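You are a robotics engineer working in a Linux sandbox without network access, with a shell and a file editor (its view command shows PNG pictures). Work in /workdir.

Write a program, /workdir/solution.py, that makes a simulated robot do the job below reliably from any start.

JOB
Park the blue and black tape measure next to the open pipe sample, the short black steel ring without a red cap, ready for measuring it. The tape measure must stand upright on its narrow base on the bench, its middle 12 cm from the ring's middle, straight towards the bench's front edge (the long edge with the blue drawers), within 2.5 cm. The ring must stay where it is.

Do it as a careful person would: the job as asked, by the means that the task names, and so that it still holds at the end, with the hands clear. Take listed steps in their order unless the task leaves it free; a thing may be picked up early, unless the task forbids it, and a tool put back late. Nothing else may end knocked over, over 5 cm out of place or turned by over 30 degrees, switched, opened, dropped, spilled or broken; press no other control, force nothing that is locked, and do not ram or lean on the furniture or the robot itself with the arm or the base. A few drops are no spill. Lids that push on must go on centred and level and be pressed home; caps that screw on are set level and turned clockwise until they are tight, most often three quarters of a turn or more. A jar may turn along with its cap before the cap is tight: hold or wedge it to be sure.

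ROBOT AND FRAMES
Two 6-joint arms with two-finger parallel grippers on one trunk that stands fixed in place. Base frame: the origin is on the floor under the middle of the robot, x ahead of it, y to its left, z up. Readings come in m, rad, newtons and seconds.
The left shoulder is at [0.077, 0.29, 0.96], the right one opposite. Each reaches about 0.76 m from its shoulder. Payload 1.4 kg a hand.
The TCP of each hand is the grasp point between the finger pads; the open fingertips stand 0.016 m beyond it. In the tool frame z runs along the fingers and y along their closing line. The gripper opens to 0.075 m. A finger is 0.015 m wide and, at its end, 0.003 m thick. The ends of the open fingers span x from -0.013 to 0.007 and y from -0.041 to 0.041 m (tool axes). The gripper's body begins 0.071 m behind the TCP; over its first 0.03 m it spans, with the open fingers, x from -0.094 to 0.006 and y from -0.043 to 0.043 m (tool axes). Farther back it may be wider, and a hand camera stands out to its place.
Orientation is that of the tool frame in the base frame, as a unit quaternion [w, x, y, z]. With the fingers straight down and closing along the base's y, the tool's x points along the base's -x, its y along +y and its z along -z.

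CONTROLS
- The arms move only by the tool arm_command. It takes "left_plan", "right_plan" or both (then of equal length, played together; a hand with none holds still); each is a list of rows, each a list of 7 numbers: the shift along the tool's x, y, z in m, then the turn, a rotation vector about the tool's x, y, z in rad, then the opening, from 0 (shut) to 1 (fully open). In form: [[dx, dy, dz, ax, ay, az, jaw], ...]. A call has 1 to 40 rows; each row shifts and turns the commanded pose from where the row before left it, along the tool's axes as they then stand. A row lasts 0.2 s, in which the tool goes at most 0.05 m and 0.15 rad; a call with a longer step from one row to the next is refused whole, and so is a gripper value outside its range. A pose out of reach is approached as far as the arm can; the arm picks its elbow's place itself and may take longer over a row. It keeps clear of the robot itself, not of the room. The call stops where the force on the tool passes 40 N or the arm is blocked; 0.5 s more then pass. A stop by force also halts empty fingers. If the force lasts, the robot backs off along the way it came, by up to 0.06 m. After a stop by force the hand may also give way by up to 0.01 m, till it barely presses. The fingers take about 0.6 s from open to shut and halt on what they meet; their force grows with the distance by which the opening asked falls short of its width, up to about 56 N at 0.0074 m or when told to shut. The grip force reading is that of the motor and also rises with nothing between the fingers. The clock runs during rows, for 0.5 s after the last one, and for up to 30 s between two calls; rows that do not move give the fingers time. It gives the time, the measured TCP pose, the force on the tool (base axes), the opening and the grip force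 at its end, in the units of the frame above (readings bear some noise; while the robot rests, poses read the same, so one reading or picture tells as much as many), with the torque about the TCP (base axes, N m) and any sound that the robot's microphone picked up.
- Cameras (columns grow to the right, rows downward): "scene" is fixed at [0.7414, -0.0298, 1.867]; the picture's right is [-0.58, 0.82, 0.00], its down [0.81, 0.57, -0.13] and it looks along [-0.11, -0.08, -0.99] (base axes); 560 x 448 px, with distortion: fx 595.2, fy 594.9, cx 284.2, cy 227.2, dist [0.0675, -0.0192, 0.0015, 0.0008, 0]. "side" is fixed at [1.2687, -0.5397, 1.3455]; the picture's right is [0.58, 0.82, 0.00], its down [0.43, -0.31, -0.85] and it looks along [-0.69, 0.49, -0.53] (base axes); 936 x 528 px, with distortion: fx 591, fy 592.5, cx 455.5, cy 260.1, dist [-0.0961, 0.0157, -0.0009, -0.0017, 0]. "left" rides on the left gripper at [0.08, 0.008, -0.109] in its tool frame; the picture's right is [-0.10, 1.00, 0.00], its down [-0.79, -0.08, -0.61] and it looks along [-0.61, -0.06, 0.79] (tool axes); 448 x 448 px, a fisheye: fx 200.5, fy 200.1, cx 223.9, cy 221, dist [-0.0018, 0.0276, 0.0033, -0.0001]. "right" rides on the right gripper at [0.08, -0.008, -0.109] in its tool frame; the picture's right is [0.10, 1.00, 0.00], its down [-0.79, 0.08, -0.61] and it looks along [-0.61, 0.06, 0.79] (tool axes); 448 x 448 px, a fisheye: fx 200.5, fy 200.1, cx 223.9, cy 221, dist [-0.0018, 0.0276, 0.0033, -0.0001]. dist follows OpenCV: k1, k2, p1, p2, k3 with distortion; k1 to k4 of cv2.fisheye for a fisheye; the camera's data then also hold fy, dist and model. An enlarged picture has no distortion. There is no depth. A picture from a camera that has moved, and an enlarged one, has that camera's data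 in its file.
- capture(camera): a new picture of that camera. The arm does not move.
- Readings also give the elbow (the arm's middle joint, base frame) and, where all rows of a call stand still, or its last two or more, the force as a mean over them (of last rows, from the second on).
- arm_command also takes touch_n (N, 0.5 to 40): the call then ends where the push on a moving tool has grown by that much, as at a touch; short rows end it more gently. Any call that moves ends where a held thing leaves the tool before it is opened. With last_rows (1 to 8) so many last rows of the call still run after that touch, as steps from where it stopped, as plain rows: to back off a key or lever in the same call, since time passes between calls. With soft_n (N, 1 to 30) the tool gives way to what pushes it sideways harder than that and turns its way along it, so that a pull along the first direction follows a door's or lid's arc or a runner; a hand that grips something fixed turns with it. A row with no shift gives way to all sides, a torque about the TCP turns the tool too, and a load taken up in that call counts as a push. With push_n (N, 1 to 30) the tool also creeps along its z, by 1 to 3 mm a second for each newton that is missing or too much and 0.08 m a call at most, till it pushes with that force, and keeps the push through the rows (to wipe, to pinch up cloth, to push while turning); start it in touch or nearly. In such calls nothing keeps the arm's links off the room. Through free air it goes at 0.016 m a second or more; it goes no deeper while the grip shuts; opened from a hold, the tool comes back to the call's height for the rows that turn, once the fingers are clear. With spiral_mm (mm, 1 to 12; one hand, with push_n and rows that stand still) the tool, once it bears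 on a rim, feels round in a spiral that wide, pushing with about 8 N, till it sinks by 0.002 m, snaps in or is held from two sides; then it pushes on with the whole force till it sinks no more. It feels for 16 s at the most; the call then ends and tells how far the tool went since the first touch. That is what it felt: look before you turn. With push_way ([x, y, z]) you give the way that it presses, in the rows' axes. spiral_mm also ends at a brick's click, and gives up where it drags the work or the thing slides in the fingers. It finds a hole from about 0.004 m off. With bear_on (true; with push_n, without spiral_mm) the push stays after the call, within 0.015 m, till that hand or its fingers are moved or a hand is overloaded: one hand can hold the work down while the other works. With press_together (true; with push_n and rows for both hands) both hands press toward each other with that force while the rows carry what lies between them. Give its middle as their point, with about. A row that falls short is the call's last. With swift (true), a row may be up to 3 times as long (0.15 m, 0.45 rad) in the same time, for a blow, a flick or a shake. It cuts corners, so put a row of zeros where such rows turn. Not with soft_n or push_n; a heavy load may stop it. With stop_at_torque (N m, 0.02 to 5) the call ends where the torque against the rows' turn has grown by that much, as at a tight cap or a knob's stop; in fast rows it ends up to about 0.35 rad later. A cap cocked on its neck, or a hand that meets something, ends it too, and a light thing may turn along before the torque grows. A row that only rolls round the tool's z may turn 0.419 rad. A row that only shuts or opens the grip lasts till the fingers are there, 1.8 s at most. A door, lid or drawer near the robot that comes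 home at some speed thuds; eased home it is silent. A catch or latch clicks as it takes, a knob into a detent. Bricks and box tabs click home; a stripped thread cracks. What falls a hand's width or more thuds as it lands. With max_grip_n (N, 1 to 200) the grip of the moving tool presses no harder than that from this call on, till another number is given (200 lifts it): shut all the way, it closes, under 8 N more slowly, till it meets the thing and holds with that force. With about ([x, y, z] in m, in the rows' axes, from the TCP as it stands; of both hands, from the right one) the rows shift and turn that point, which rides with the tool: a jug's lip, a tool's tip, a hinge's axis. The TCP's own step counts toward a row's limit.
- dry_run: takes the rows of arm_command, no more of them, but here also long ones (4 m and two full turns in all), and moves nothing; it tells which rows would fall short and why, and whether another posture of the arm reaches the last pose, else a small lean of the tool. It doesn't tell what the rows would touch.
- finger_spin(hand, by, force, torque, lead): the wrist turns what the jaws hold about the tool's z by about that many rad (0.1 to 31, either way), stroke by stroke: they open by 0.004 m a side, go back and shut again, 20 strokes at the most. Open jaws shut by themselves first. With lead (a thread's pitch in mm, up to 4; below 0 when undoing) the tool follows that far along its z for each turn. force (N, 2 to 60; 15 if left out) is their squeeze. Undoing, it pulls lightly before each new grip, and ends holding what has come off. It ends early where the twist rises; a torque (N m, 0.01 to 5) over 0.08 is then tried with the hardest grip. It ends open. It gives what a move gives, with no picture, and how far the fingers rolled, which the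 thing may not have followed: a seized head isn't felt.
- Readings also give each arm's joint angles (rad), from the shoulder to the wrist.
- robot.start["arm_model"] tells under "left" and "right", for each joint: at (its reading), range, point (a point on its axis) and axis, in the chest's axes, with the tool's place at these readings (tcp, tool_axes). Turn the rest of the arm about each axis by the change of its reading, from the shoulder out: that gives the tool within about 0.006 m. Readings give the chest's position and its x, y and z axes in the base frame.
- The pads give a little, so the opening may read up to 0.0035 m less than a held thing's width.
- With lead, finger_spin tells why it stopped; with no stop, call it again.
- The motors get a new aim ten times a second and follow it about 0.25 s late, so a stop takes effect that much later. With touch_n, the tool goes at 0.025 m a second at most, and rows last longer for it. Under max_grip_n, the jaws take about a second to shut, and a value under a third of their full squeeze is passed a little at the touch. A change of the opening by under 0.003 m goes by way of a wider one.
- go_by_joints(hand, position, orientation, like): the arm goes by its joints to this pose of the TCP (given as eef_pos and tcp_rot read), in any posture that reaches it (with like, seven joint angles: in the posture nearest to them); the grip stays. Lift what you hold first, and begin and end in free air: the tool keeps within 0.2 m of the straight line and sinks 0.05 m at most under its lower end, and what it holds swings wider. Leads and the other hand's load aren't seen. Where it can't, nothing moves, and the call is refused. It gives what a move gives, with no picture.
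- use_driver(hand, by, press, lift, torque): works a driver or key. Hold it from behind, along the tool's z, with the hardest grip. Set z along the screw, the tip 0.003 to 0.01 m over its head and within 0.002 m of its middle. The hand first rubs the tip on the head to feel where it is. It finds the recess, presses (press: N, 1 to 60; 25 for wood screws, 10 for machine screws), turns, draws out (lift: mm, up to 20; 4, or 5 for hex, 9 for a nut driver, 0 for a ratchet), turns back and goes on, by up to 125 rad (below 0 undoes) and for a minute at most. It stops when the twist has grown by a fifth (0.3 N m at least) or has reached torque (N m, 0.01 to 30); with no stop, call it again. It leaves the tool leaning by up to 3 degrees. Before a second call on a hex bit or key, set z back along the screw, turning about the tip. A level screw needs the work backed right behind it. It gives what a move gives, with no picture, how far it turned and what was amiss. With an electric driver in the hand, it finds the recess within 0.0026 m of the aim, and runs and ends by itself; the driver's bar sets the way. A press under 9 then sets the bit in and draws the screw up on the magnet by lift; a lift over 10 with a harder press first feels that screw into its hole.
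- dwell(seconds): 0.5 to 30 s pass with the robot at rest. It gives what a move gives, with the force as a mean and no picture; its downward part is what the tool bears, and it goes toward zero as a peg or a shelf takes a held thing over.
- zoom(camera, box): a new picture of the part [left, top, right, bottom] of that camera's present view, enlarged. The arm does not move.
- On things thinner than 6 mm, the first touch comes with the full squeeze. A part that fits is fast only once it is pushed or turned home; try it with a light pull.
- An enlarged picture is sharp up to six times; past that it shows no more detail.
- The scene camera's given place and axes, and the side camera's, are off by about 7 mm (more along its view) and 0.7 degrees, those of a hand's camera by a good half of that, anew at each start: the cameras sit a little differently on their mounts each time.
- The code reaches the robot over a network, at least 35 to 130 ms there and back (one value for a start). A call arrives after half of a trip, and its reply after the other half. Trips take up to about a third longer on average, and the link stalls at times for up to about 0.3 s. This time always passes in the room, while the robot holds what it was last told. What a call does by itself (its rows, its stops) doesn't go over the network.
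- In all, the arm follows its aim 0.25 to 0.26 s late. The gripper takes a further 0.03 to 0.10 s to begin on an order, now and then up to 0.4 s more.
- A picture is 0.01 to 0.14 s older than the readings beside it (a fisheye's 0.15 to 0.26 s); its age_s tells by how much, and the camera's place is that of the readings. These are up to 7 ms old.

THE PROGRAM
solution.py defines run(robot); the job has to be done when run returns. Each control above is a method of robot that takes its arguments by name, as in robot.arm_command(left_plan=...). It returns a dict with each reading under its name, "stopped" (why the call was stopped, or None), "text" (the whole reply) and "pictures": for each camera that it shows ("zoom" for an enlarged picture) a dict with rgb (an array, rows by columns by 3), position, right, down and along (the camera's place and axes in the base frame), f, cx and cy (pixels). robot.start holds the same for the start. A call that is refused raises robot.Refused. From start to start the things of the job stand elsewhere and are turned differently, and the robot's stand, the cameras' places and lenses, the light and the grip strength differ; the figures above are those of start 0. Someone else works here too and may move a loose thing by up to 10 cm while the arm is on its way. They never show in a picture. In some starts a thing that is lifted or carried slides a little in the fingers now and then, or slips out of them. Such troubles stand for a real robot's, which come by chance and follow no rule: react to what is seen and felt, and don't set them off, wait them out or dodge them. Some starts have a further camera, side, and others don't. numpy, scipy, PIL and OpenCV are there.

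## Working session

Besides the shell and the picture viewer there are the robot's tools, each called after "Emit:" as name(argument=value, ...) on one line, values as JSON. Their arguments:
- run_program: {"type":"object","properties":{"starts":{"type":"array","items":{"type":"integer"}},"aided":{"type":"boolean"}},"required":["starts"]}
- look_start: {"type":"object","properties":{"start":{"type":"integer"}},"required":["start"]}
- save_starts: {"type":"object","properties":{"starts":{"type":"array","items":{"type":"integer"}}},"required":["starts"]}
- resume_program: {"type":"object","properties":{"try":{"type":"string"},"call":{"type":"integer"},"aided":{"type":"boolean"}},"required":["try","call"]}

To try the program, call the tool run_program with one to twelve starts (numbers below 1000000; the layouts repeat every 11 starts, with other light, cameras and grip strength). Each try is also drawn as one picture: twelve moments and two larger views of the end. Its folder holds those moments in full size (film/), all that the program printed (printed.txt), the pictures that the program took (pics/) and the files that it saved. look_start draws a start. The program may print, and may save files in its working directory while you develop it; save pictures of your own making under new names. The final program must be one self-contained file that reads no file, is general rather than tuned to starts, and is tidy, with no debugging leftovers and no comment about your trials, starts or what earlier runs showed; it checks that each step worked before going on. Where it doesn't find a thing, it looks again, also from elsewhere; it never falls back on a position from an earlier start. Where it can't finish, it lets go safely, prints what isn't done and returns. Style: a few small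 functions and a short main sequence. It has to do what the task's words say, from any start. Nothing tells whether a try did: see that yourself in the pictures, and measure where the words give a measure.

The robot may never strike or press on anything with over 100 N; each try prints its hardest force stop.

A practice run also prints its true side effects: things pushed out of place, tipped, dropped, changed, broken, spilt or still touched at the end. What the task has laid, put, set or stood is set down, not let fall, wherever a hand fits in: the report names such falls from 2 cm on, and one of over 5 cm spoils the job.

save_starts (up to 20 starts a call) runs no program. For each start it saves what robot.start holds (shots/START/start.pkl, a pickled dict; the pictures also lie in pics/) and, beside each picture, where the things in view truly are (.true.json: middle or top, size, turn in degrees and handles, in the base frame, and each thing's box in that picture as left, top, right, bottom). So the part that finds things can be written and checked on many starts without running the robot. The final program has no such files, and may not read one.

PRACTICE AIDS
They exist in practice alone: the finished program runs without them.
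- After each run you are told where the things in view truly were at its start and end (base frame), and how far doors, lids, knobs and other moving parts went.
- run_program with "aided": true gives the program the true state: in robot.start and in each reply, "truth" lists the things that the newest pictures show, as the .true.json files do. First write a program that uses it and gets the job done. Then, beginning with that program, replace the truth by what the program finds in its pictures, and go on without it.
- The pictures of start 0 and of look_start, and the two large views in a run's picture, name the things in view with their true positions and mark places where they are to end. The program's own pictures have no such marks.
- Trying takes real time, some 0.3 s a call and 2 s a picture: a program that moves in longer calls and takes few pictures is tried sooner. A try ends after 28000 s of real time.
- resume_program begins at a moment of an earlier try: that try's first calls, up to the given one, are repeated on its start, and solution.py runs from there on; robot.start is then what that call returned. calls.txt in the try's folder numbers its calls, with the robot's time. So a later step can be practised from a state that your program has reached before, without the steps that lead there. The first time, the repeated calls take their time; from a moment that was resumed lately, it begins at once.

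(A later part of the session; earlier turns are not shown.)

View /workdir/dev/m1.png

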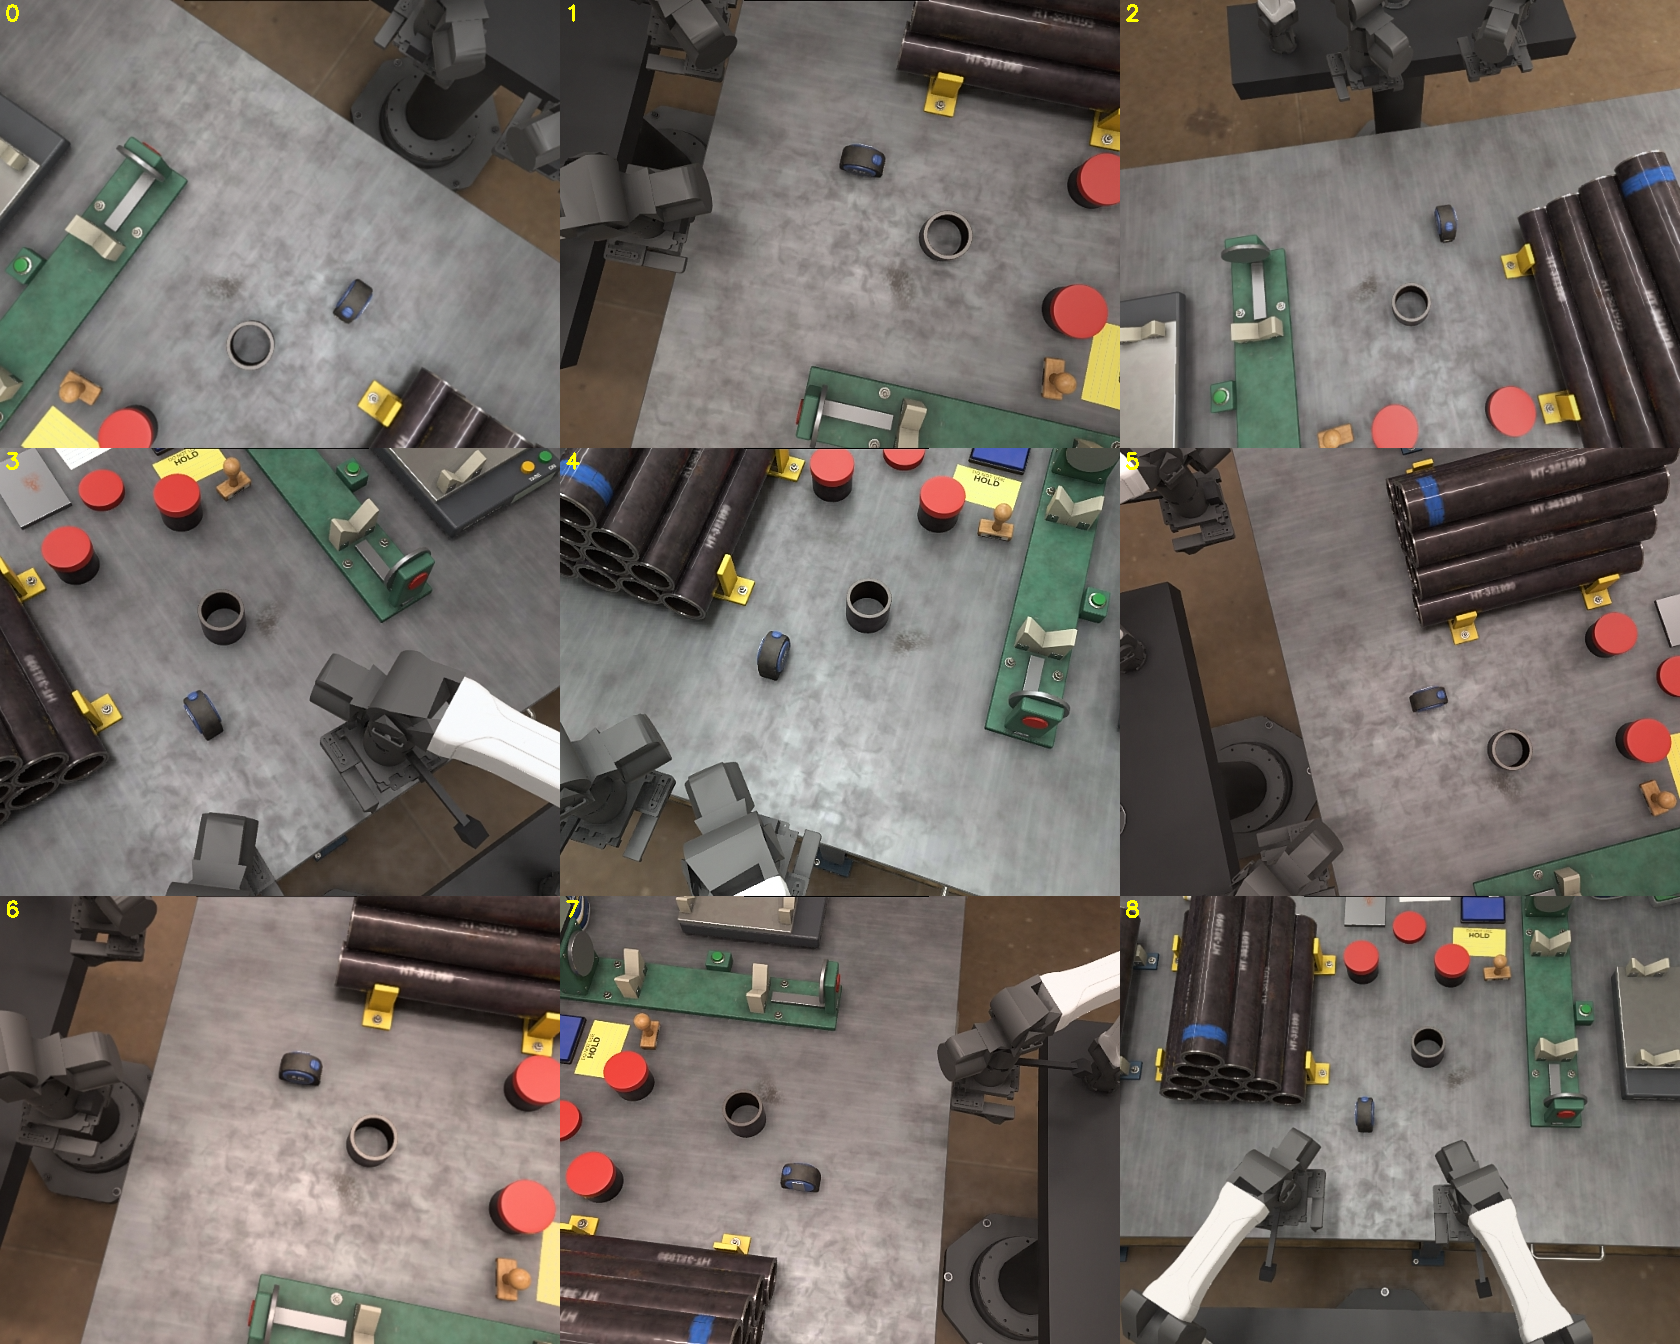

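View /workdir/dev/m2.png

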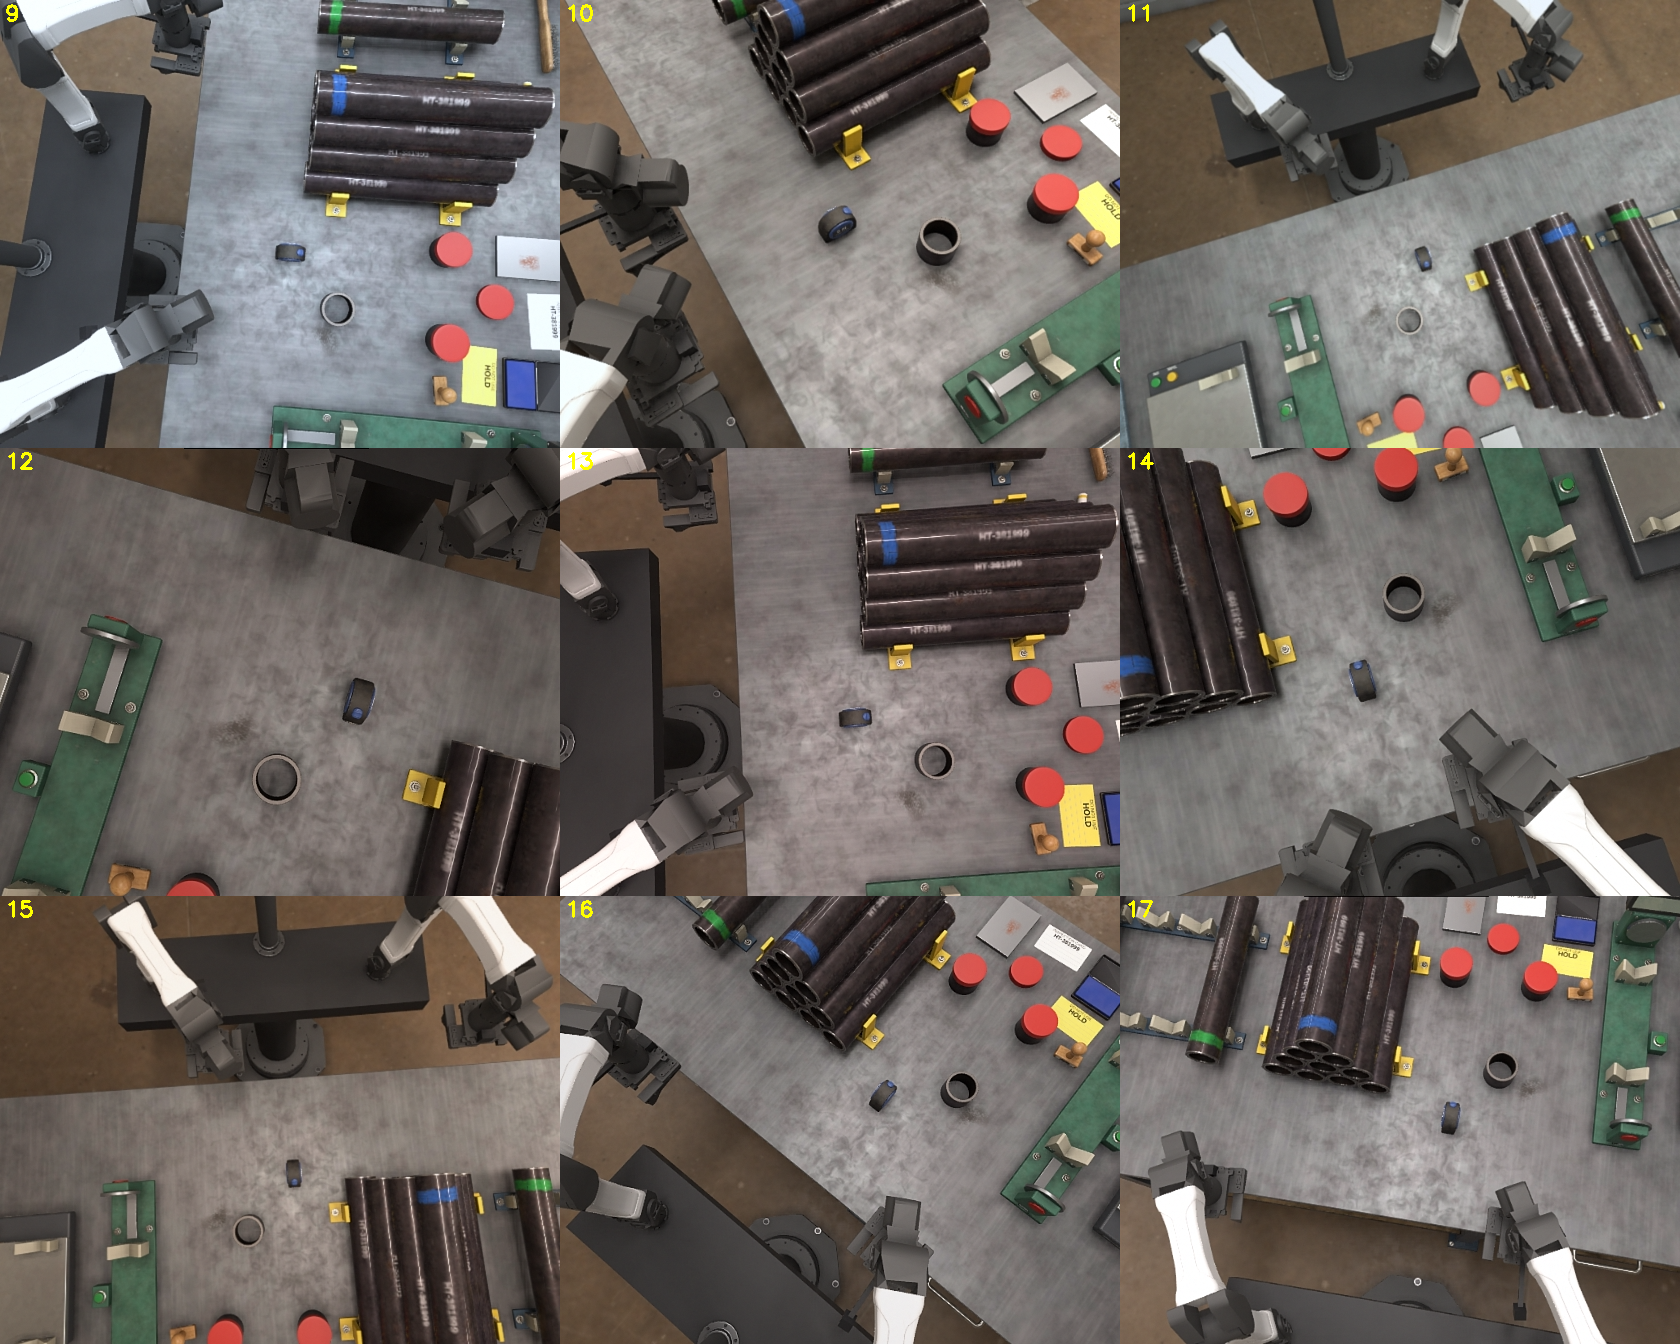

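View /workdir/dev/m3.png

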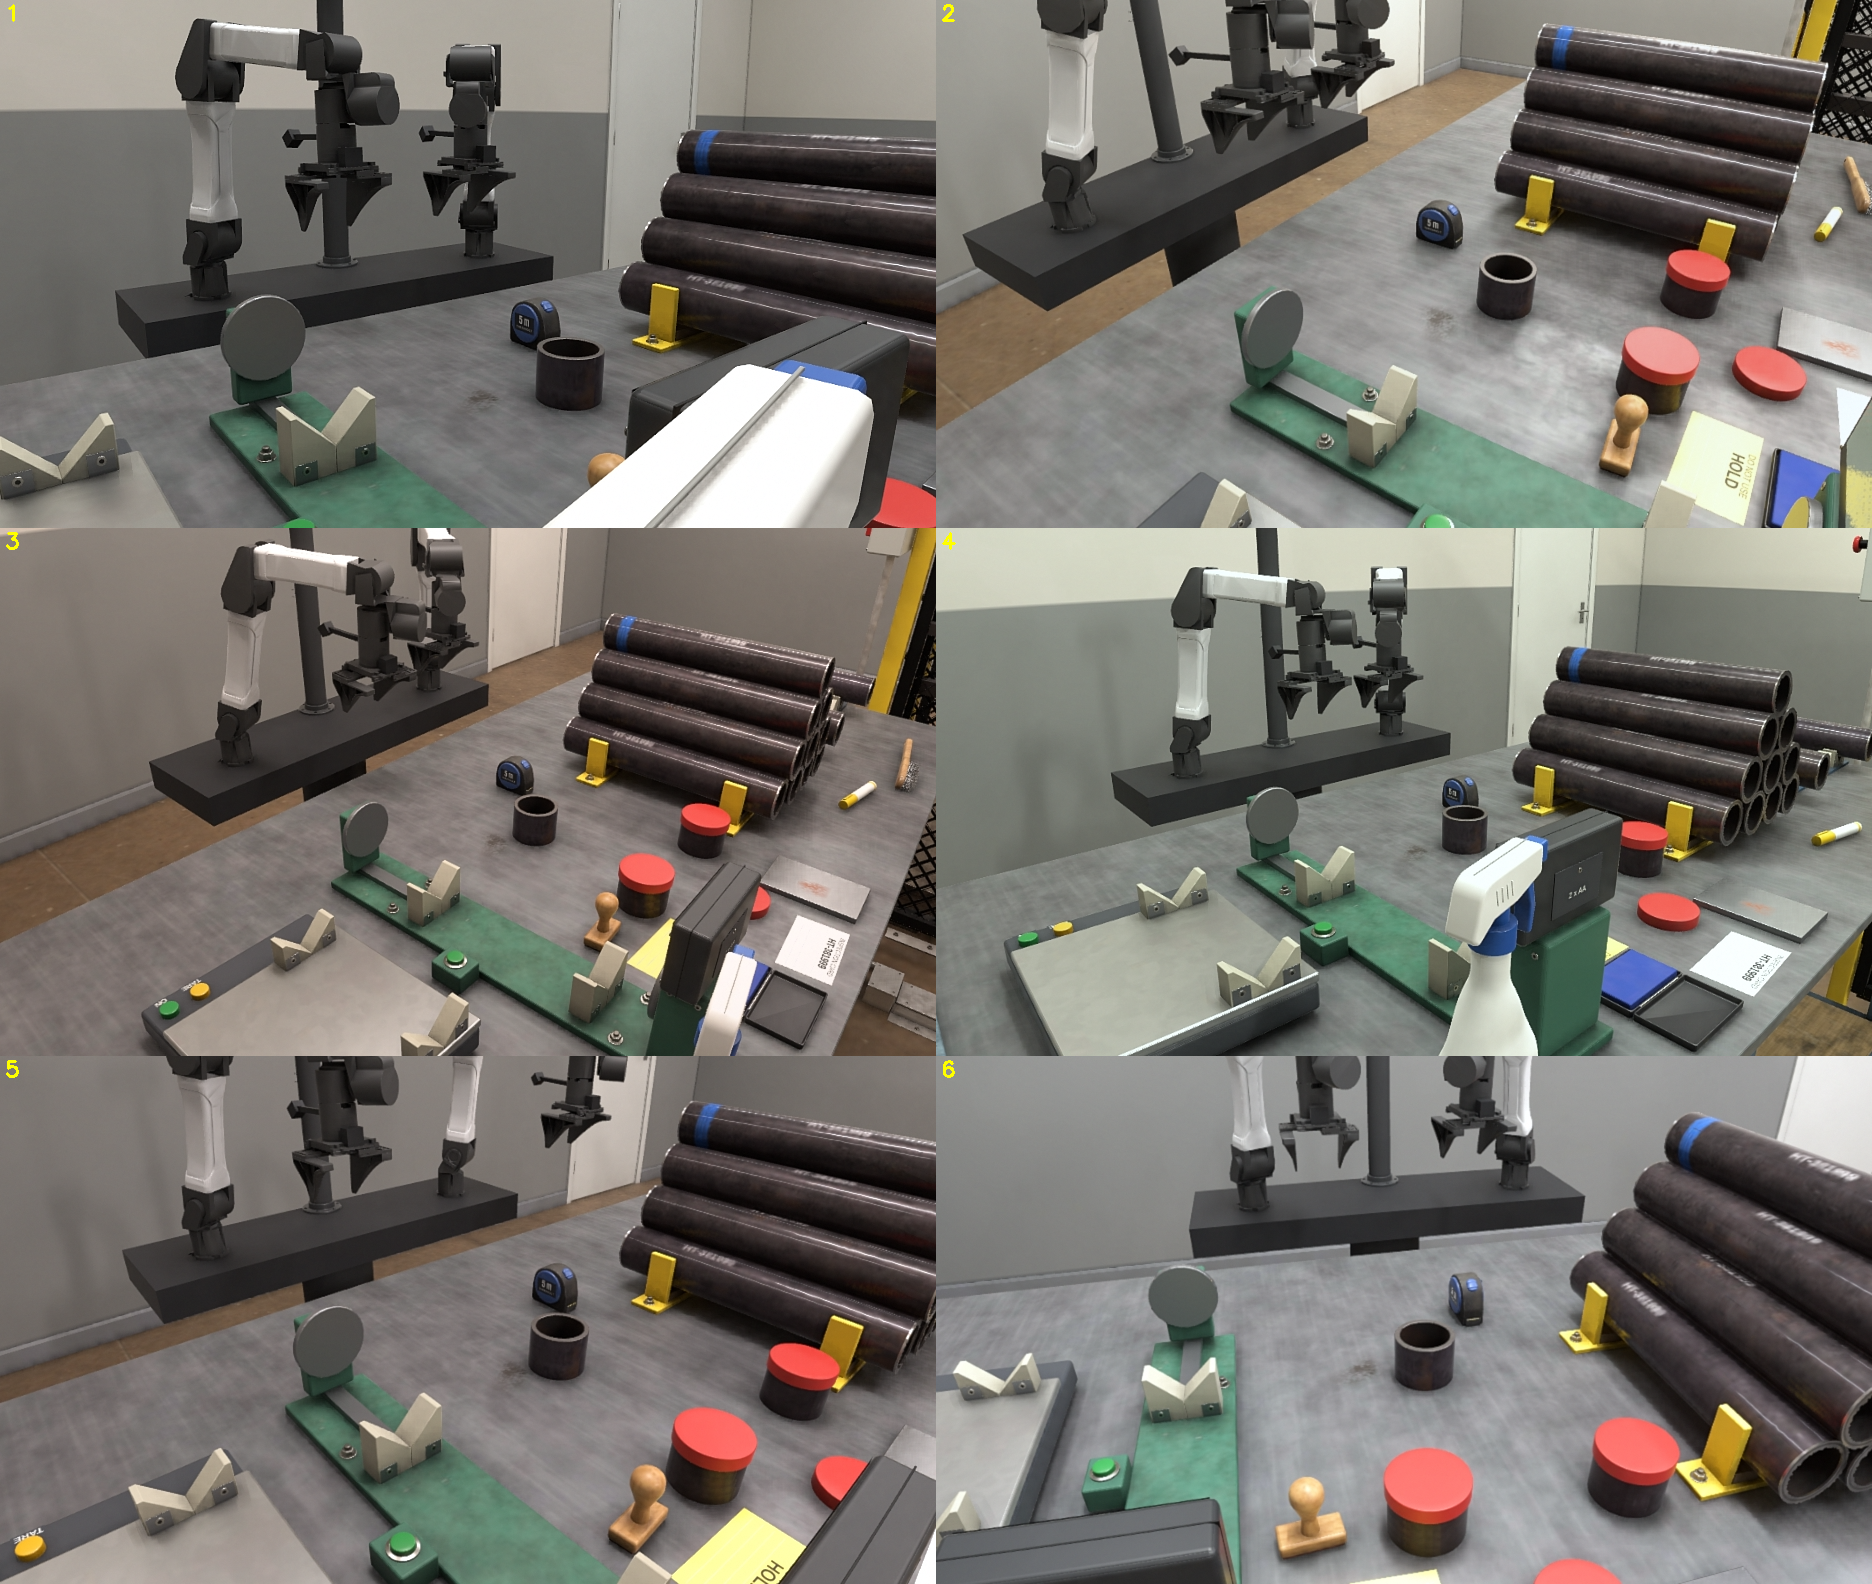

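```bash
cd /workdir; cat > dev/kin.py <<'E'
import pickle,numpy as np
from scipy.spatial.transform import Rotation as Rot
from scipy.optimize import least_squares
s=pickle.load(open('/workdir/shots/0/start.pkl','rb'))
M=s['arm_model']; CH=np.array(s['chest position'])
def fk(side,q,pts=False):
    m=M[side]; R=np.eye(3); t=np.zeros(3); P=[]
    for i in range(7):
        a=np.array(m['axis'][i]); p=np.array(m['point'][i])
        P.append(R@p+t+CH)
        if not a.any(): continue
        Ri=Rot.from_rotvec(a/np.linalg.norm(a)*(q[i]-m['at'][i])).as_matrix()
        t=R@(p-Ri@p)+t; R=R@Ri
    if pts: return P
    return R@np.array(m['tcp'])+t+CH, R@np.array(m['tool_axes']).T
def tool(pitch,yaw):
    z=np.array([np.sin(pitch),0,-np.cos(pitch)]); y=np.array([0,1.,0]); x=np.cross(y,z)
    return Rot.from_euler('z',yaw).as_matrix()@np.c_[x,y,z]
def ik(side,p,R):
    m=M[side]; idx=[0,1,3,4,5,6]; rg=np.array(m['range'])[idx]
    def f(x):
        q=np.zeros(7); q[idx]=x; pp,RR=fk(side,q)
        return np.r_[pp-p,0.2*Rot.from_matrix(RR@R.T).as_rotvec()]
    r=least_squares(f,np.array([0.4,0.9,0.9,0.5,1.56,0.3]),bounds=(rg[:,0],rg[:,1]))
    return np.linalg.norm(r.fun),r.x
if __name__=='__main__':
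    np.set_printoptions(precision=2,suppress=True,linewidth=200)
    for side in ['left','right']:
      for name,p in [('tape0',(0.66,0.054)),('goal0',(0.694,-0.043)),('tape1',(0.563,-0.005)),('goal3',(0.579,-0.117)),('g',(0.645,-0.117)),('far',(0.72,0.054))]:
        for yaw in ([0,-15,-30] if side=='left' else [0,15,30]):
            out=[]
            for pitch in [20,30,40,45,50,55,60,70,80]:
                e,q=ik(side,np.array([*p,0.895]),tool(np.radians(pitch),np.radians(yaw)))
                out.append(f'{pitch}:'+(f'ok({q[2]:.2f})' if e<1e-3 else f'{e*1000:.0f}mm   '))
            print(side,name,yaw,' '.join(out))
E
python3 dev/kin.py
```

```text
left tape0 0 20:63mm    30:38mm    40:14mm    45:2mm    50:ok(0.74) 55:ok(0.97) 60:ok(1.13) 70:ok(1.37) 80:ok(1.51)
left tape0 -15 20:62mm    30:35mm    40:9mm    45:ok(0.57) 50:ok(0.88) 55:ok(1.08) 60:ok(1.24) 70:ok(1.46) 80:ok(1.60)
left tape0 -30 20:62mm    30:35mm    40:9mm    45:ok(0.57) 50:ok(0.88) 55:ok(1.08) 60:ok(1.24) 70:ok(1.46) 80:ok(1.60)
left goal0 0 20:109mm    30:86mm    40:63mm    45:52mm    50:41mm    55:30mm    60:20mm    70:ok(0.24) 80:ok(0.80)
left goal0 -15 20:107mm    30:82mm    40:56mm    45:44mm    50:32mm    55:20mm    60:8mm    70:ok(0.76) 80:ok(1.02)
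left goal0 -30 20:107mm    30:80mm    40:54mm    45:42mm    50:29mm    55:17mm    60:5mm    70:ok(0.84) 80:ok(1.07)
left tape1 0 20:29mm    30:6mm    40:ok(0.89) 45:ok(1.08) 50:ok(1.23) 55:ok(1.36) 60:ok(1.48) 70:ok(1.66) 80:ok(1.78)
left tape1 -15 20:26mm    30:ok(0.24) 40:ok(1.03) 45:ok(1.22) 50:ok(1.36) 55:ok(1.49) 60:ok(1.60) 70:ok(1.78) 80:ok(1.90)
left tape1 -30 20:25mm    30:ok(0.45) 40:ok(1.08) 45:ok(1.26) 50:ok(1.41) 55:ok(1.54) 60:ok(1.65) 70:ok(1.83) 80:ok(1.95)
left goal3 0 20:78mm    30:56mm    40:36mm    45:25mm    50:15mm    55:5mm    60:ok(0.56) 70:ok(0.97) 80:ok(1.17)
left goal3 -15 20:74mm    30:50mm    40:25mm    45:13mm    50:1mm    55:ok(0.73) 60:ok(0.95) 70:ok(1.22) 80:ok(1.38)
left goal3 -30 20:72mm    30:46mm    40:20mm    45:7mm    50:ok(0.62) 55:ok(0.90) 60:ok(1.08) 70:ok(1.33) 80:ok(1.48)
left g 0 20:109mm    30:88mm    40:66mm    45:56mm    50:45mm    55:35mm    60:26mm    70:8mm    80:ok(0.62)
left g -15 20:106mm    30:82mm    40:57mm    45:45mm    50:34mm    55:22mm    60:11mm    70:ok(0.69) 80:ok(0.97)
left g -30 20:105mm    30:79mm    40:53mm    45:41mm    50:28mm    55:16mm    60:4mm    70:ok(0.86) 80:ok(1.09)
left far 0 20:98mm    30:73mm    40:48mm    45:36mm    50:24mm    55:13mm    60:1mm    70:ok(0.89) 80:ok(1.11)
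left far -15 20:96mm    30:70mm    40:44mm    45:31mm    50:18mm    55:6mm    60:ok(0.61) 70:ok(1.01) 80:ok(1.21)
left far -30 20:96mm    30:70mm    40:45mm    45:32mm    50:19mm    55:7mm    60:ok(0.57) 70:ok(1.00) 80:ok(1.19)
right tape0 0 20:95mm    30:72mm    40:49mm    45:38mm    50:27mm    55:16mm    60:6mm    70:ok(0.79) 80:ok(1.03)
right tape0 15 20:92mm    30:67mm    40:41mm    45:29mm    50:17mm    55:5mm    60:ok(0.64) 70:ok(1.03) 80:ok(1.22)
right tape0 30 20:91mm    30:65mm    40:39mm    45:26mm    50:13mm    55:ok(0.24) 60:ok(0.75) 70:ok(1.10) 80:ok(1.28)
right goal0 0 20:85mm    30:61mm    40:36mm    45:24mm    50:12mm    55:ok(0.24) 60:ok(0.74) 70:ok(1.08) 80:ok(1.26)
right goal0 15 20:84mm    30:57mm    40:31mm    45:18mm    50:6mm    55:ok(0.64) 60:ok(0.90) 70:ok(1.19) 80:ok(1.36)
right goal0 30 20:84mm    30:57mm    40:31mm    45:18mm    50:6mm    55:ok(0.64) 60:ok(0.89) 70:ok(1.19) 80:ok(1.36)
right tape1 0 20:26mm    30:3mm    40:ok(0.95) 45:ok(1.13) 50:ok(1.28) 55:ok(1.41) 60:ok(1.52) 70:ok(1.70) 80:ok(1.82)
right tape1 15 20:23mm    30:ok(0.50) 40:ok(1.08) 45:ok(1.26) 50:ok(1.40) 55:ok(1.53) 60:ok(1.64) 70:ok(1.81) 80:ok(1.93)
right tape1 30 20:22mm    30:ok(0.58) 40:ok(1.13) 45:ok(1.30) 50:ok(1.44) 55:ok(1.57) 60:ok(1.68) 70:ok(1.85) 80:ok(1.97)
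right goal3 0 20:4mm    30:ok(0.97) 40:ok(1.32) 45:ok(1.46) 50:ok(1.59) 55:ok(1.70) 60:ok(1.80) 70:ok(1.96) 80:ok(2.07)
right goal3 15 20:3mm    30:ok(1.01) 40:ok(1.37) 45:ok(1.51) 50:ok(1.64) 55:ok(1.75) 60:ok(1.85) 70:ok(2.02) 80:ok(2.13)
right goal3 30 20:3mm    30:ok(1.00) 40:ok(1.36) 45:ok(1.50) 50:ok(1.63) 55:ok(1.74) 60:ok(1.84) 70:ok(2.00) 80:ok(2.11)
right g 0 20:41mm    30:16mm    40:ok(0.74) 45:ok(0.99) 50:ok(1.17) 55:ok(1.32) 60:ok(1.44) 70:ok(1.63) 80:ok(1.76)
right g 15 20:40mm    30:13mm    40:ok(0.82) 45:ok(1.05) 50:ok(1.23) 55:ok(1.37) 60:ok(1.50) 70:ok(1.69) 80:ok(1.81)
right g 30 20:41mm    30:15mm    40:ok(0.78) 45:ok(1.02) 50:ok(1.20) 55:ok(1.34) 60:ok(1.47) 70:ok(1.66) 80:ok(1.79)
right far 0 20:127mm    30:104mm    40:82mm    45:71mm    50:60mm    55:50mm    60:40mm    70:21mm    80:7mm   
right far 15 20:125mm    30:100mm    40:76mm    45:63mm    50:52mm    55:40mm    60:29mm    70:8mm    80:ok(0.64)
right far 30 20:125mm    30:99mm    40:74mm    45:61mm    50:49mm    55:37mm    60:26mm    70:4mm    80:ok(0.73)
```

```bash
cd /workdir; cat > solution.py <<'E'
import numpy as np, pickle
from scipy.spatial.transform import Rotation as Rot
np.set_printoptions(precision=4,suppress=True,linewidth=200)
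def tool(pitch,yaw):
    z=np.array([np.sin(pitch),0,-np.cos(pitch)]); y=np.array([0,1.,0]); x=np.cross(y,z)
    return Rot.from_euler('z',yaw).as_matrix()@np.c_[x,y,z]
def pose(r,h):
    q=r[h+'_tcp_rot']; return np.array(r[h+'_eef_pos']),Rot.from_quat([*q[1:],q[0]]).as_matrix()
def rows(p,R,p1,R1,jaw,step=0.03):
    rv=Rot.from_matrix(R.T@R1).as_rotvec()
    n=int(max(1,np.ceil(np.linalg.norm(p1-p)/step),np.ceil(np.linalg.norm(rv)/0.12)))
    out=[]
    for i in range(n):
        Ri=R@Rot.from_rotvec(rv*i/n).as_matrix()
        out.append([*map(float,Ri.T@(p1-p)/n),*map(float,rv/n),jaw])
    return out
def run(robot):
    s=robot.start; log=[]
    T=[t for t in s['truth'] if t['name']=='tape measure'][0]; print(s['truth'])
    c=np.array(T['centre'])
    def zoom(cam,pt,half):
        P=s['pictures'][cam]; d=pt-P['position']; z=d@P['along']
        u=P['cx']+P['f']*(d@P['right'])/z; v=P['cy']+P['f']*(d@P['down'])/z
        r=robot.zoom(camera=cam,box=[int(u-half),int(v-half),int(u+half),int(v+half)]); log.append(r)
        print({k:(v.shape if k=='rgb' else v) for k,v in r['pictures']['zoom'].items()}); print(r['text'][:300])
    zoom('scene',c,45); zoom('side',c,45); zoom('side',np.array(s['right_eef_pos'])+[0,0,0.08],90)
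    h='right'; p,R=pose(s,h)
    def go(p1,R1,jaw,**k):
        nonlocal p,R
        r=robot.arm_command(**{h+'_plan':rows(p,R,p1,R1,jaw)},**k); p,R=p1,R1
        pm,Rm=pose(r,h)
        print('t',r['time'],'cmd',p1,'err',(pm-p1)*1000,np.degrees(Rot.from_matrix(Rm@R1.T).as_rotvec()),r['stopped'],r[h+'_ft_force'],r[h+'_grip_width'],list(r['pictures']),r[h+'_joint angles'])
        log.append(r); return r
    R1=tool(np.radians(50),0); g=c+[-0.008,0,0.014]
    r=go(g-0.10*R1[:,2],R1,1); print(r['text'])
    go(p,R,1); go(p,R,1)
    for cam in ['right','side','scene']: log.append(robot.capture(camera=cam))
    go(g-0.06*R1[:,2],R1,1)
    for cam in ['right']: log.append(robot.capture(camera=cam))
    r=robot.zoom(camera='right',box=[140,100,300,260]); log.append(r)
    print({k:(v.shape if k=='rgb' else v) for k,v in r['pictures']['zoom'].items()})
    go(g,R1,1)
    for cam in ['right','side','scene']: log.append(robot.capture(camera=cam))
    zoom('side',c+[-0.08,0,0.03],110)
    go(g,R1,0)
    go(g+[0,0,0.03],R1,0)
    for cam in ['right','side','scene']: log.append(robot.capture(camera=cam))
    print(log[-1]['truth'])
    go(g+[0.03,-0.12,0.03],R1,0)
    for cam in ['right','side','scene']: log.append(robot.capture(camera=cam))
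    print(log[-1]['truth'])
    go(g+[0.03,-0.12,0.0],R1,0)
    go(p,R1,1)
    go(p-0.1*R1[:,2],R1,1)
    pickle.dump(log,open('log.pkl','wb'))
E
```

```text
(no output)
```

Emit:
run_program(starts=[3], aided=true)

```text
start 3: the program ran to its end; ended at 16 s after 29 calls; force stops 0; side effects: none; picture: runs/002_start3/film.png
truly, at the start (base frame, m): tape measure middle [0.572, -0.003, 0.883], turned 0.0 degrees; checking bench top top [0.715, -0.12, 0.85], turned -90.0 degrees; gauge anvil middle [0.57, -0.4, 0.93], slid to -0.0 (shut 0.0, open 0.062); pipe sample ring middle [0.699, -0.117, 0.88], turned -90.0 degrees
truly, at the end (base frame, m): tape measure middle [0.603, -0.128, 0.883], turned 1.0 degrees; checking bench top top [0.715, -0.12, 0.85], turned -90.0 degrees; pipe sample ring middle [0.699, -0.117, 0.88], turned -90.0 degrees; gauge anvil middle [0.57, -0.4, 0.93], slid to -0.0 (shut 0.0, open 0.062); red end cap middle [0.935, -0.17, 0.905], turned -10.0 degrees; left bench drawer middle [0.451, -0.445, 0.679], slid to 0.0 (shut 0.0, open 0.34); pipe sample ring middle [0.935, -0.17, 0.88], turned -10.0 degrees; steel pipe middle [0.803, 0.185, 0.912], turned -90.0 degrees; rubber stamp middle [0.93, -0.28, 0.889], turned -85.0 degrees
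truly, parts that move: gauge anvil slides from 0 (shut) to 62 (open) mm: -0 at the start, -0 to -0 on the way, -0 at the end; left bench drawer slides from 0 (shut) to 340 (open) mm: 0 at the start, 0 to 0 on the way, 0 at the end; gauge power key slides from 0 (shut) to 4 (open) mm: -0 at the start, -0 to -0 on the way, -0 at the end
316 [] [0.389, 0.635, 0.0, 1.452, 0.29, 1.862, 0.26]
[{'name': 'tape measure', 'centre': [0.592, -0.132, 0.886], 'size': [0.072, 0.032, 0.067], 'yaw': 1.0, 'tilt': 4, 'foot_top_z': [0.85, 0.922]}, {'name': 'checking bench top', 'top': [0.715, -0.12, 0.85], 'size': [0.4, 0.31], 'yaw': -90.0}, {'name': 'pipe sample ring', 'centre': [0.699, -0.117, 0.88], 'size': [0.076, 0.076, 0.06], 'yaw': -90.0, 'tilt': 0, 'foot_top_z': [0.85, 0.91]}, {'name': 'gauge anvil', 'centre': [0.57, -0.4, 0.93], 'handles': [[0.551, -0.4, 0.944]], 'moves': 'slides', 'axis': [1.0, 0.0, 0.0], 'now': -0.0, 'shut_open': [0.0, 0.062]}, {'name': 'pipe sample ring', 'centre': [0.935, -0.17, 0.88], 'size': [0.076, 0.076, 0.06], 'yaw': -10.0, 'tilt': 0, 'foot_top_z': [0.85, 0.91]}, {'name': 'red end cap', 'centre': [0.935, -0.17, 0.905], 'size': [0.083, 0.081, 0.016], 'yaw': -10.0, 'tilt': 0, 'foot_top_z': [0.897, 0.913]}, {'name': 'rubber stamp', 'centre': [0.93, -0.28, 0.889], 'size': [0.062, 0.032, 0.078], 'yaw': -85.0, 'tilt': 0, 'foot_top_z': [0.85, 0.928], 'handles': [[0.93, -0.28, 0.911]]}, {'name': 'steel pipe', 'centre': [0.803, 0.185, 0.912], 'size': [0.076, 0.435, 0.076], 'yaw': -90.0, 'tilt': 0, 'foot_top_z': [0.874, 0.95]}, {'name': 'pipe sample ring', 'centre': [0.94, 0.04, 0.88], 'size': [0.076, 0.076, 0.06], 'yaw': -90.0, 'tilt': 0, 'foot_top_z': [0.85, 0.91]}, {'name': 'red end cap', 'centre': [0.94, 0.04, 0.905], 'size': [0.083, 0.081, 0.016], 'yaw': -90.0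, 'tilt': 0, 'foot_top_z': [0.897, 0.913]}, {'name': 'left bench drawer', 'centre': [0.451, -0.445, 0.679], 'handles': [[0.282, -0.445, 0.71]], 'moves': 'slides', 'axis': [-1.0, 0.0, 0.0], 'now': 0.0, 'shut_open': [0.0, 0.34]}, {'name': 'gauge power key', 'centre': [0.825, -0.475, 0.884], 'handles': [[0.825, -0.475, 0.889]], 'moves': 'slides', 'axis': [0.0, 0.0, -1.0], 'now': -0.0, 'shut_open': [0.0, 0.004]}, {'name': 'steel pipe', 'centre': [0.809, 0.223, 0.978], 'size': [0.076, 0.435, 0.076], 'yaw': -90.0, 'tilt': 0, 'foot_top_z': [0.94, 1.016]}]
t 12.9 cmd [ 0.594 -0.123  0.897] err [0.9 1.5 2.2] [ 0.     -0.0546  0.    ] None [3.4, 1.5, 2.0] 0.0316 [] [0.387, 0.639, 0.0, 1.504, 0.162, 1.864, 0.258]
t 14.1 cmd [ 0.594 -0.123  0.897] err [0.5 1.2 1.7] [ 0.     -0.0546  0.    ] None [3.1, 1.5, 0.7] 0.075 [] [0.387, 0.639, 0.0, 1.506, 0.162, 1.864, 0.258]
t 15.5 cmd [ 0.5174 -0.123   0.9613] err [ 4.0044  2.     -1.6788] [0.1592 0.0977 0.2006] None [7.0, 2.2, -0.4] 0.075 [] [0.457, 0.326, 0.0, 1.721, 0.276, 1.911, 0.305]
```

```bash
cd /workdir; ls runs/002_start3 runs/002_start3/pics | head -70; cut -c1-420 runs/002_start3/printed.txt | head -70
```

```text
runs/002_start3:
calls.txt
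film
film.png
log.pkl
pics
printed.txt
solution.py

runs/002_start3/pics:
000_left.json
000_left.png
000_right.json
000_right.png
000_scene.json
000_scene.png
000_side.json
000_side.png
001_zoom.json
001_zoom.png
002_zoom.json
002_zoom.png
003_zoom.json
003_zoom.png
007_right.json
007_right.png
008_side.json
008_side.png
009_scene.json
009_scene.png
011_right.json
011_right.png
012_zoom.json
012_zoom.png
014_right.json
014_right.png
015_side.json
015_side.png
016_scene.json
016_scene.png
017_zoom.json
017_zoom.png
020_right.json
020_right.png
021_side.json
021_side.png
022_scene.json
022_scene.png
024_right.json
024_right.png
025_side.json
025_side.png
026_scene.json
026_scene.png
[{'name': 'tape measure', 'centre': [0.572, -0.003, 0.883], 'size': [0.072, 0.032, 0.067], 'yaw': 0.0, 'tilt': 1, 'foot_top_z': [0.85, 0.917]}, {'name': 'checking bench top', 'top': [0.715, -0.12, 0.85], 'size': [0.4, 0.31], 'yaw': -90.0}, {'name': 'gauge anvil', 'centre': [0.57, -0.4, 0.93], 'handles': [[0.551, -0.4, 0.944]], 'moves': 'slides', 'axis': [1.0, 0.0, 0.0], 'now': -0.0, 'shut_open': [0.0, 0.062]}, {'name
{'position': array([0.2731, 0.046 , 1.7784]), 'right': array([-0.5465, -0.8375,  0.    ]), 'down': array([-0.7825,  0.5106, -0.3564]), 'along': array([ 0.2985, -0.1948, -0.9343]), 'f': 2949.9, 'cx': 666.7, 'cy': 35.8, 'age_s': 0.024, 'rgb': (445, 560, 3)}
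4.96 times; it has an f, cx and cy of its own
{'position': array([ 1.2465, -0.9663,  1.474 ]), 'right': array([0.7587, 0.6514, 0.    ]), 'down': array([ 0.3046, -0.3548, -0.8839]), 'along': array([-0.5758,  0.6707, -0.4676]), 'f': 3918.4, 'cx': 125.4, 'cy': 339.4, 'age_s': 0.041, 'rgb': (526, 936, 3)}
5.84 times; it has an f, cx and cy of its own
{'position': array([ 1.2465, -0.9663,  1.474 ]), 'right': array([0.7587, 0.6514, 0.    ]), 'down': array([ 0.3046, -0.3548, -0.8839]), 'along': array([-0.5758,  0.6707, -0.4676]), 'f': 1929.8, 'cx': 752.1, 'cy': 634.9, 'age_s': 0.028, 'rgb': (526, 936, 3)}
2.87 times; it has an f, cx and cy of its own
t 2.8 cmd [ 0.4874 -0.003   0.9613] err [-1.9956  0.2     1.5212] [ 0.6091  0.4577 -0.2217] None [-6.8, -6.7, -1.5] 0.0749 [] [0.735, 0.485, 0.0, 1.461, 0.48, 2.103, 0.541]
time: 2.8
left_eef_pos: [0.2534, 0.0997, 1.0103]
left_tcp_rot: [-0.002, 0.002, 1.0, -0.003]
left_ft_force: [1.4, 0.3, -0.5]
left_moment: [0.03, 0.0, 0.01]
left_grip_width: 0.0752
left_gripper_force: 0.0
left_joint angles: [0.698, 0.15, 0.0, 1.543, 1.445, 1.564, 0.695]
left_elbow: [0.1094, 0.2614, 1.2226]
right_eef_pos: [0.4854, -0.0028, 0.9628]
right_tcp_rot: [0.419, 0.004, 0.908, 0.004]
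right_ft_force: [-6.8, -6.7, -1.5]
right_moment: [-0.01, 0.06, -0.04]
right_grip_width: 0.0749
right_gripper_force: 0.0
right_joint angles: [0.735, 0.485, 0.0, 1.461, 0.48, 2.103, 0.541]
right_elbow: [0.1681, -0.2028, 1.1931]
right joints allow a turn about the tool's z of: [1.396, 0.0]
chest position: [-0.0002, 0.0, 0.96]
chest axes: [[1.0, 0.0, 0.0], [0.0, 1.0, 0.0], [0.0, 0.0, 1.0]]
t 3.6 cmd [ 0.4874 -0.003   0.9613] err [-1.8956  0.6     0.8212] [ 0.6091  0.4577 -0.2217] None [-3.2, -3.6, -0.6] 0.0749 [] [0.737, 0.487, 0.0, 1.459, 0.48, 2.103, 0.541]
t 4.4 cmd [ 0.4874 -0.003   0.9613] err [-1.8956  0.6     0.8212] [ 0.6091  0.4577 -0.2217] None [-3.1, -3.9, -0.8] 0.0749 [] [0.737, 0.487, 0.0, 1.459, 0.48, 2.103, 0.541]
t 5.7 cmd [ 0.518  -0.003   0.9356] err [-4.5373  0.3    -0.2673] [0.     0.2016 0.    ] None [-5.7, -4.9, -1.4] 0.0749 [] [0.698, 0.585, 0.0, 1.422, 0.398, 2.084, 0.496]
{'position': array([ 0.3788, -0.0112,  0.945 ]), 'right': array([-0.0618,  0.9952, -0.0749]), 'down': array([0.04  , 0.0775, 0.9962]), 'along': array([ 0.9972,  0.0587, -0.0446]), 'f': 464.0, 'cx': 236.1, 'cy': 345.7, 'age_s': 0.208, 'rgb': (448, 448, 3)}
t 7.0 cmd [ 0.564 -0.003  0.897] err [-3.  -0.1  2.9] [ 0.1523 -0.0546 -0.0554] None [-9.0, -6.1, -1.0] 0.0749 [] [0.635, 0.763, 0.0, 1.278, 0.337, 2.042, 0.447]
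{'position': array([ 1.2465, -0.9663,  1.474 ]), 'right': array([0.7587, 0.6514, 0.    ]), 'down': array([ 0.3046, -0.3548, -0.8839]), 'along': array([-0.5758,  0.6707, -0.4676]), 'f': 1595.6, 'cx': 401.4, 'cy': 354.1, 'age_s': 0.05, 'rgb': (526, 936, 3)}
2.38 times; it has an f, cx and cy of its own
t 8.6 cmd [ 0.564 -0.003  0.897] err [-1.6  1.5  4. ] [ 0.3599 -0.4144  0.0414] None [-2.6, -1.7, 0.4] 0.0316 [] [0.637, 0.764, 0.0, 1.272, 0.33, 2.042, 0.445]
t 9.6 cmd [ 0.564 -0.003  0.927] err [-10.6  -5.2 -19.6] [-1.8406  2.8656  0.1528] None [-5.6, -4.0, -4.0] 0.0316 [] [0.635, 0.763, 0.0, 1.215, 0.459, 2.039, 0.443]
[{'name': 'tape measure', 'centre': [0.562, -0.018, 0.889], 'size': [0.072, 0.032, 0.067], 'yaw': 1.0, 'tilt': 4, 'foot_top_z': [0.852, 0.925]}, {'name': 'checking bench top', 'top': [0.715, -0.12, 0.85], 'size': [0.4, 0.31], 'yaw': -90.0}, {'name': 'pipe sample ring', 'centre': [0.699, -0.117, 0.88], 'size': [0.076, 0.076, 0.06], 'yaw': -90.0, 'tilt': 0, 'foot_top_z': [0.85, 0.91]}, {'name': 'steel pipe', 'centre': 
t 11.6 cmd [ 0.594 -0.123  0.927] err [ -9.2  -2.  -24.3] [-1.2808  3.8434  0.035 ] None [6.9, 3.9, -3.4] 0.0316 [] [0.389, 0.635, 0.0, 1.452, 0.29, 1.862, 0.26]
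[{'name': 'tape measure', 'centre': [0.592, -0.132, 0.886], 'size': [0.072, 0.032, 0.067], 'yaw': 1.0, 'tilt': 4, 'foot_top_z': [0.85, 0.922]}, {'name': 'checking bench top', 'top': [0.715, -0.12, 0.85], 'size': [0.4, 0.31], 'yaw': -90.0}, {'name': 'pipe sample ring', 'centre': [0.699, -0.117, 0.88], 'size': [0.076, 0.076, 0.06], 'yaw': -90.0, 'tilt': 0, 'foot_top_z': [0.85, 0.91]}, {'name': 'gauge anvil', 'centre': 
t 12.9 cmd [ 0.594 -0.123  0.897] err [0.9 1.5 2.2] [ 0.     -0.0546  0.    ] None [3.4, 1.5, 2.0] 0.0316 [] [0.387, 0.639, 0.0, 1.504, 0.162, 1.864, 0.258]
t 14.1 cmd [ 0.594 -0.123  0.897] err [0.5 1.2 1.7] [ 0.     -0.0546  0.    ] None [3.1, 1.5, 0.7] 0.075 [] [0.387, 0.639, 0.0, 1.506, 0.162, 1.864, 0.258]
t 15.5 cmd [ 0.5174 -0.123   0.9613] err [ 4.0044  2.     -1.6788] [0.1592 0.0977 0.2006] None [7.0, 2.2, -0.4] 0.075 [] [0.457, 0.326, 0.0, 1.721, 0.276, 1.911, 0.305]
```

View /workdir/runs/002_start3/film.png

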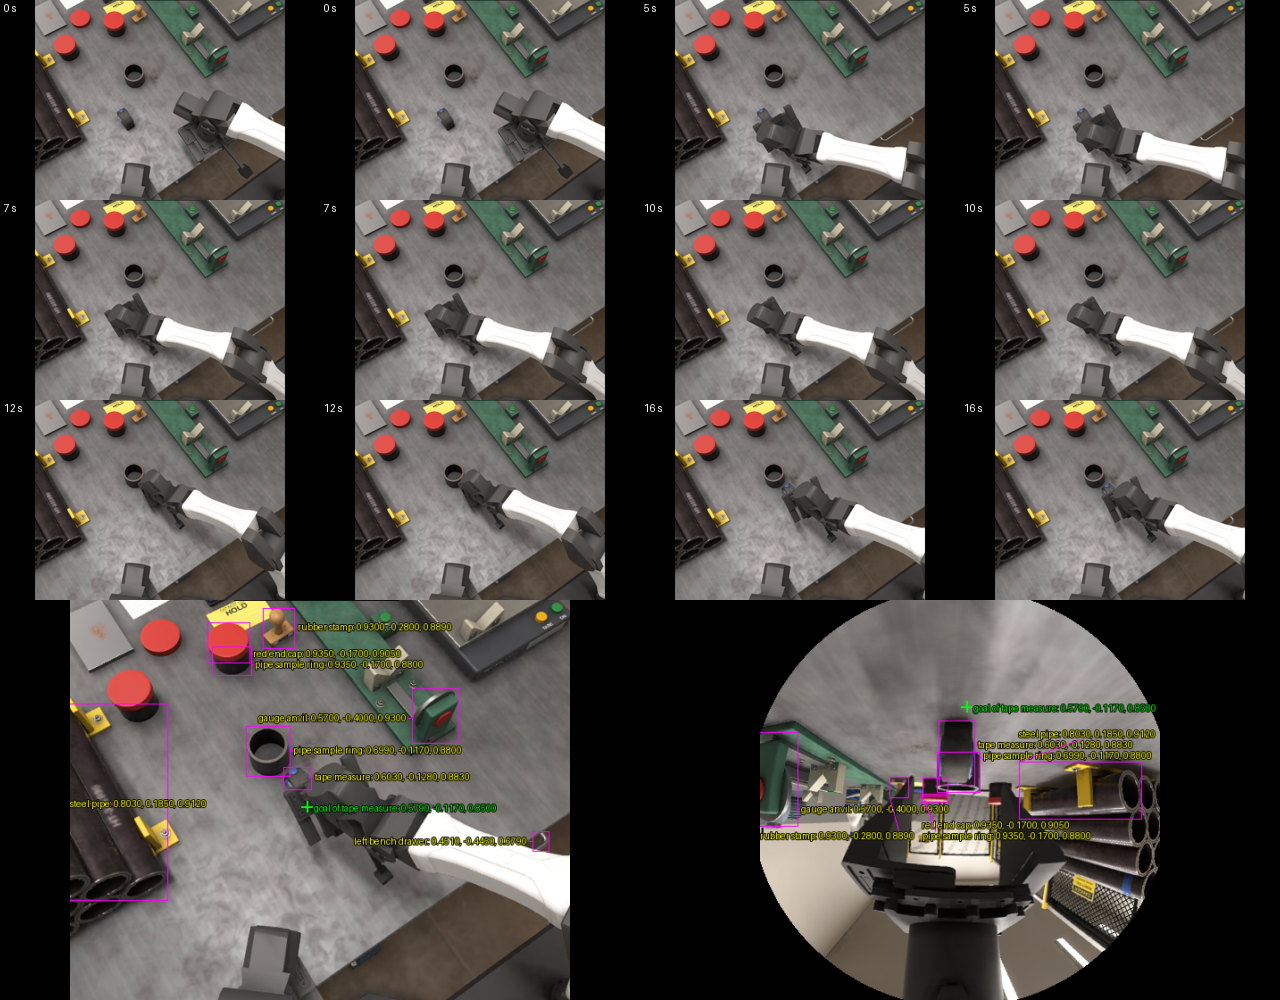

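```bash
cd /workdir; python3 - <<'E'
import cv2,sys,numpy as np
sys.path.insert(0,'dev'); from mont import mont
d='runs/002_start3/pics/'
r=lambda n:cv2.imread(d+n+'.png')
a=np.hstack([cv2.resize(r('001_zoom'),(560,448)),r('002_zoom')[40:488,244:692],r('012_zoom')])
b=np.hstack([r('003_zoom')[:,120:848],r('017_zoom')[:,100:828]])
c=np.hstack([r('007_right'),r('014_right'),r('020_right'),np.zeros((448,112,3),np.uint8)])
cv2.imwrite('dev/m1.png',np.vstack([a,b,c]))
E
```

```text
(no output)
```

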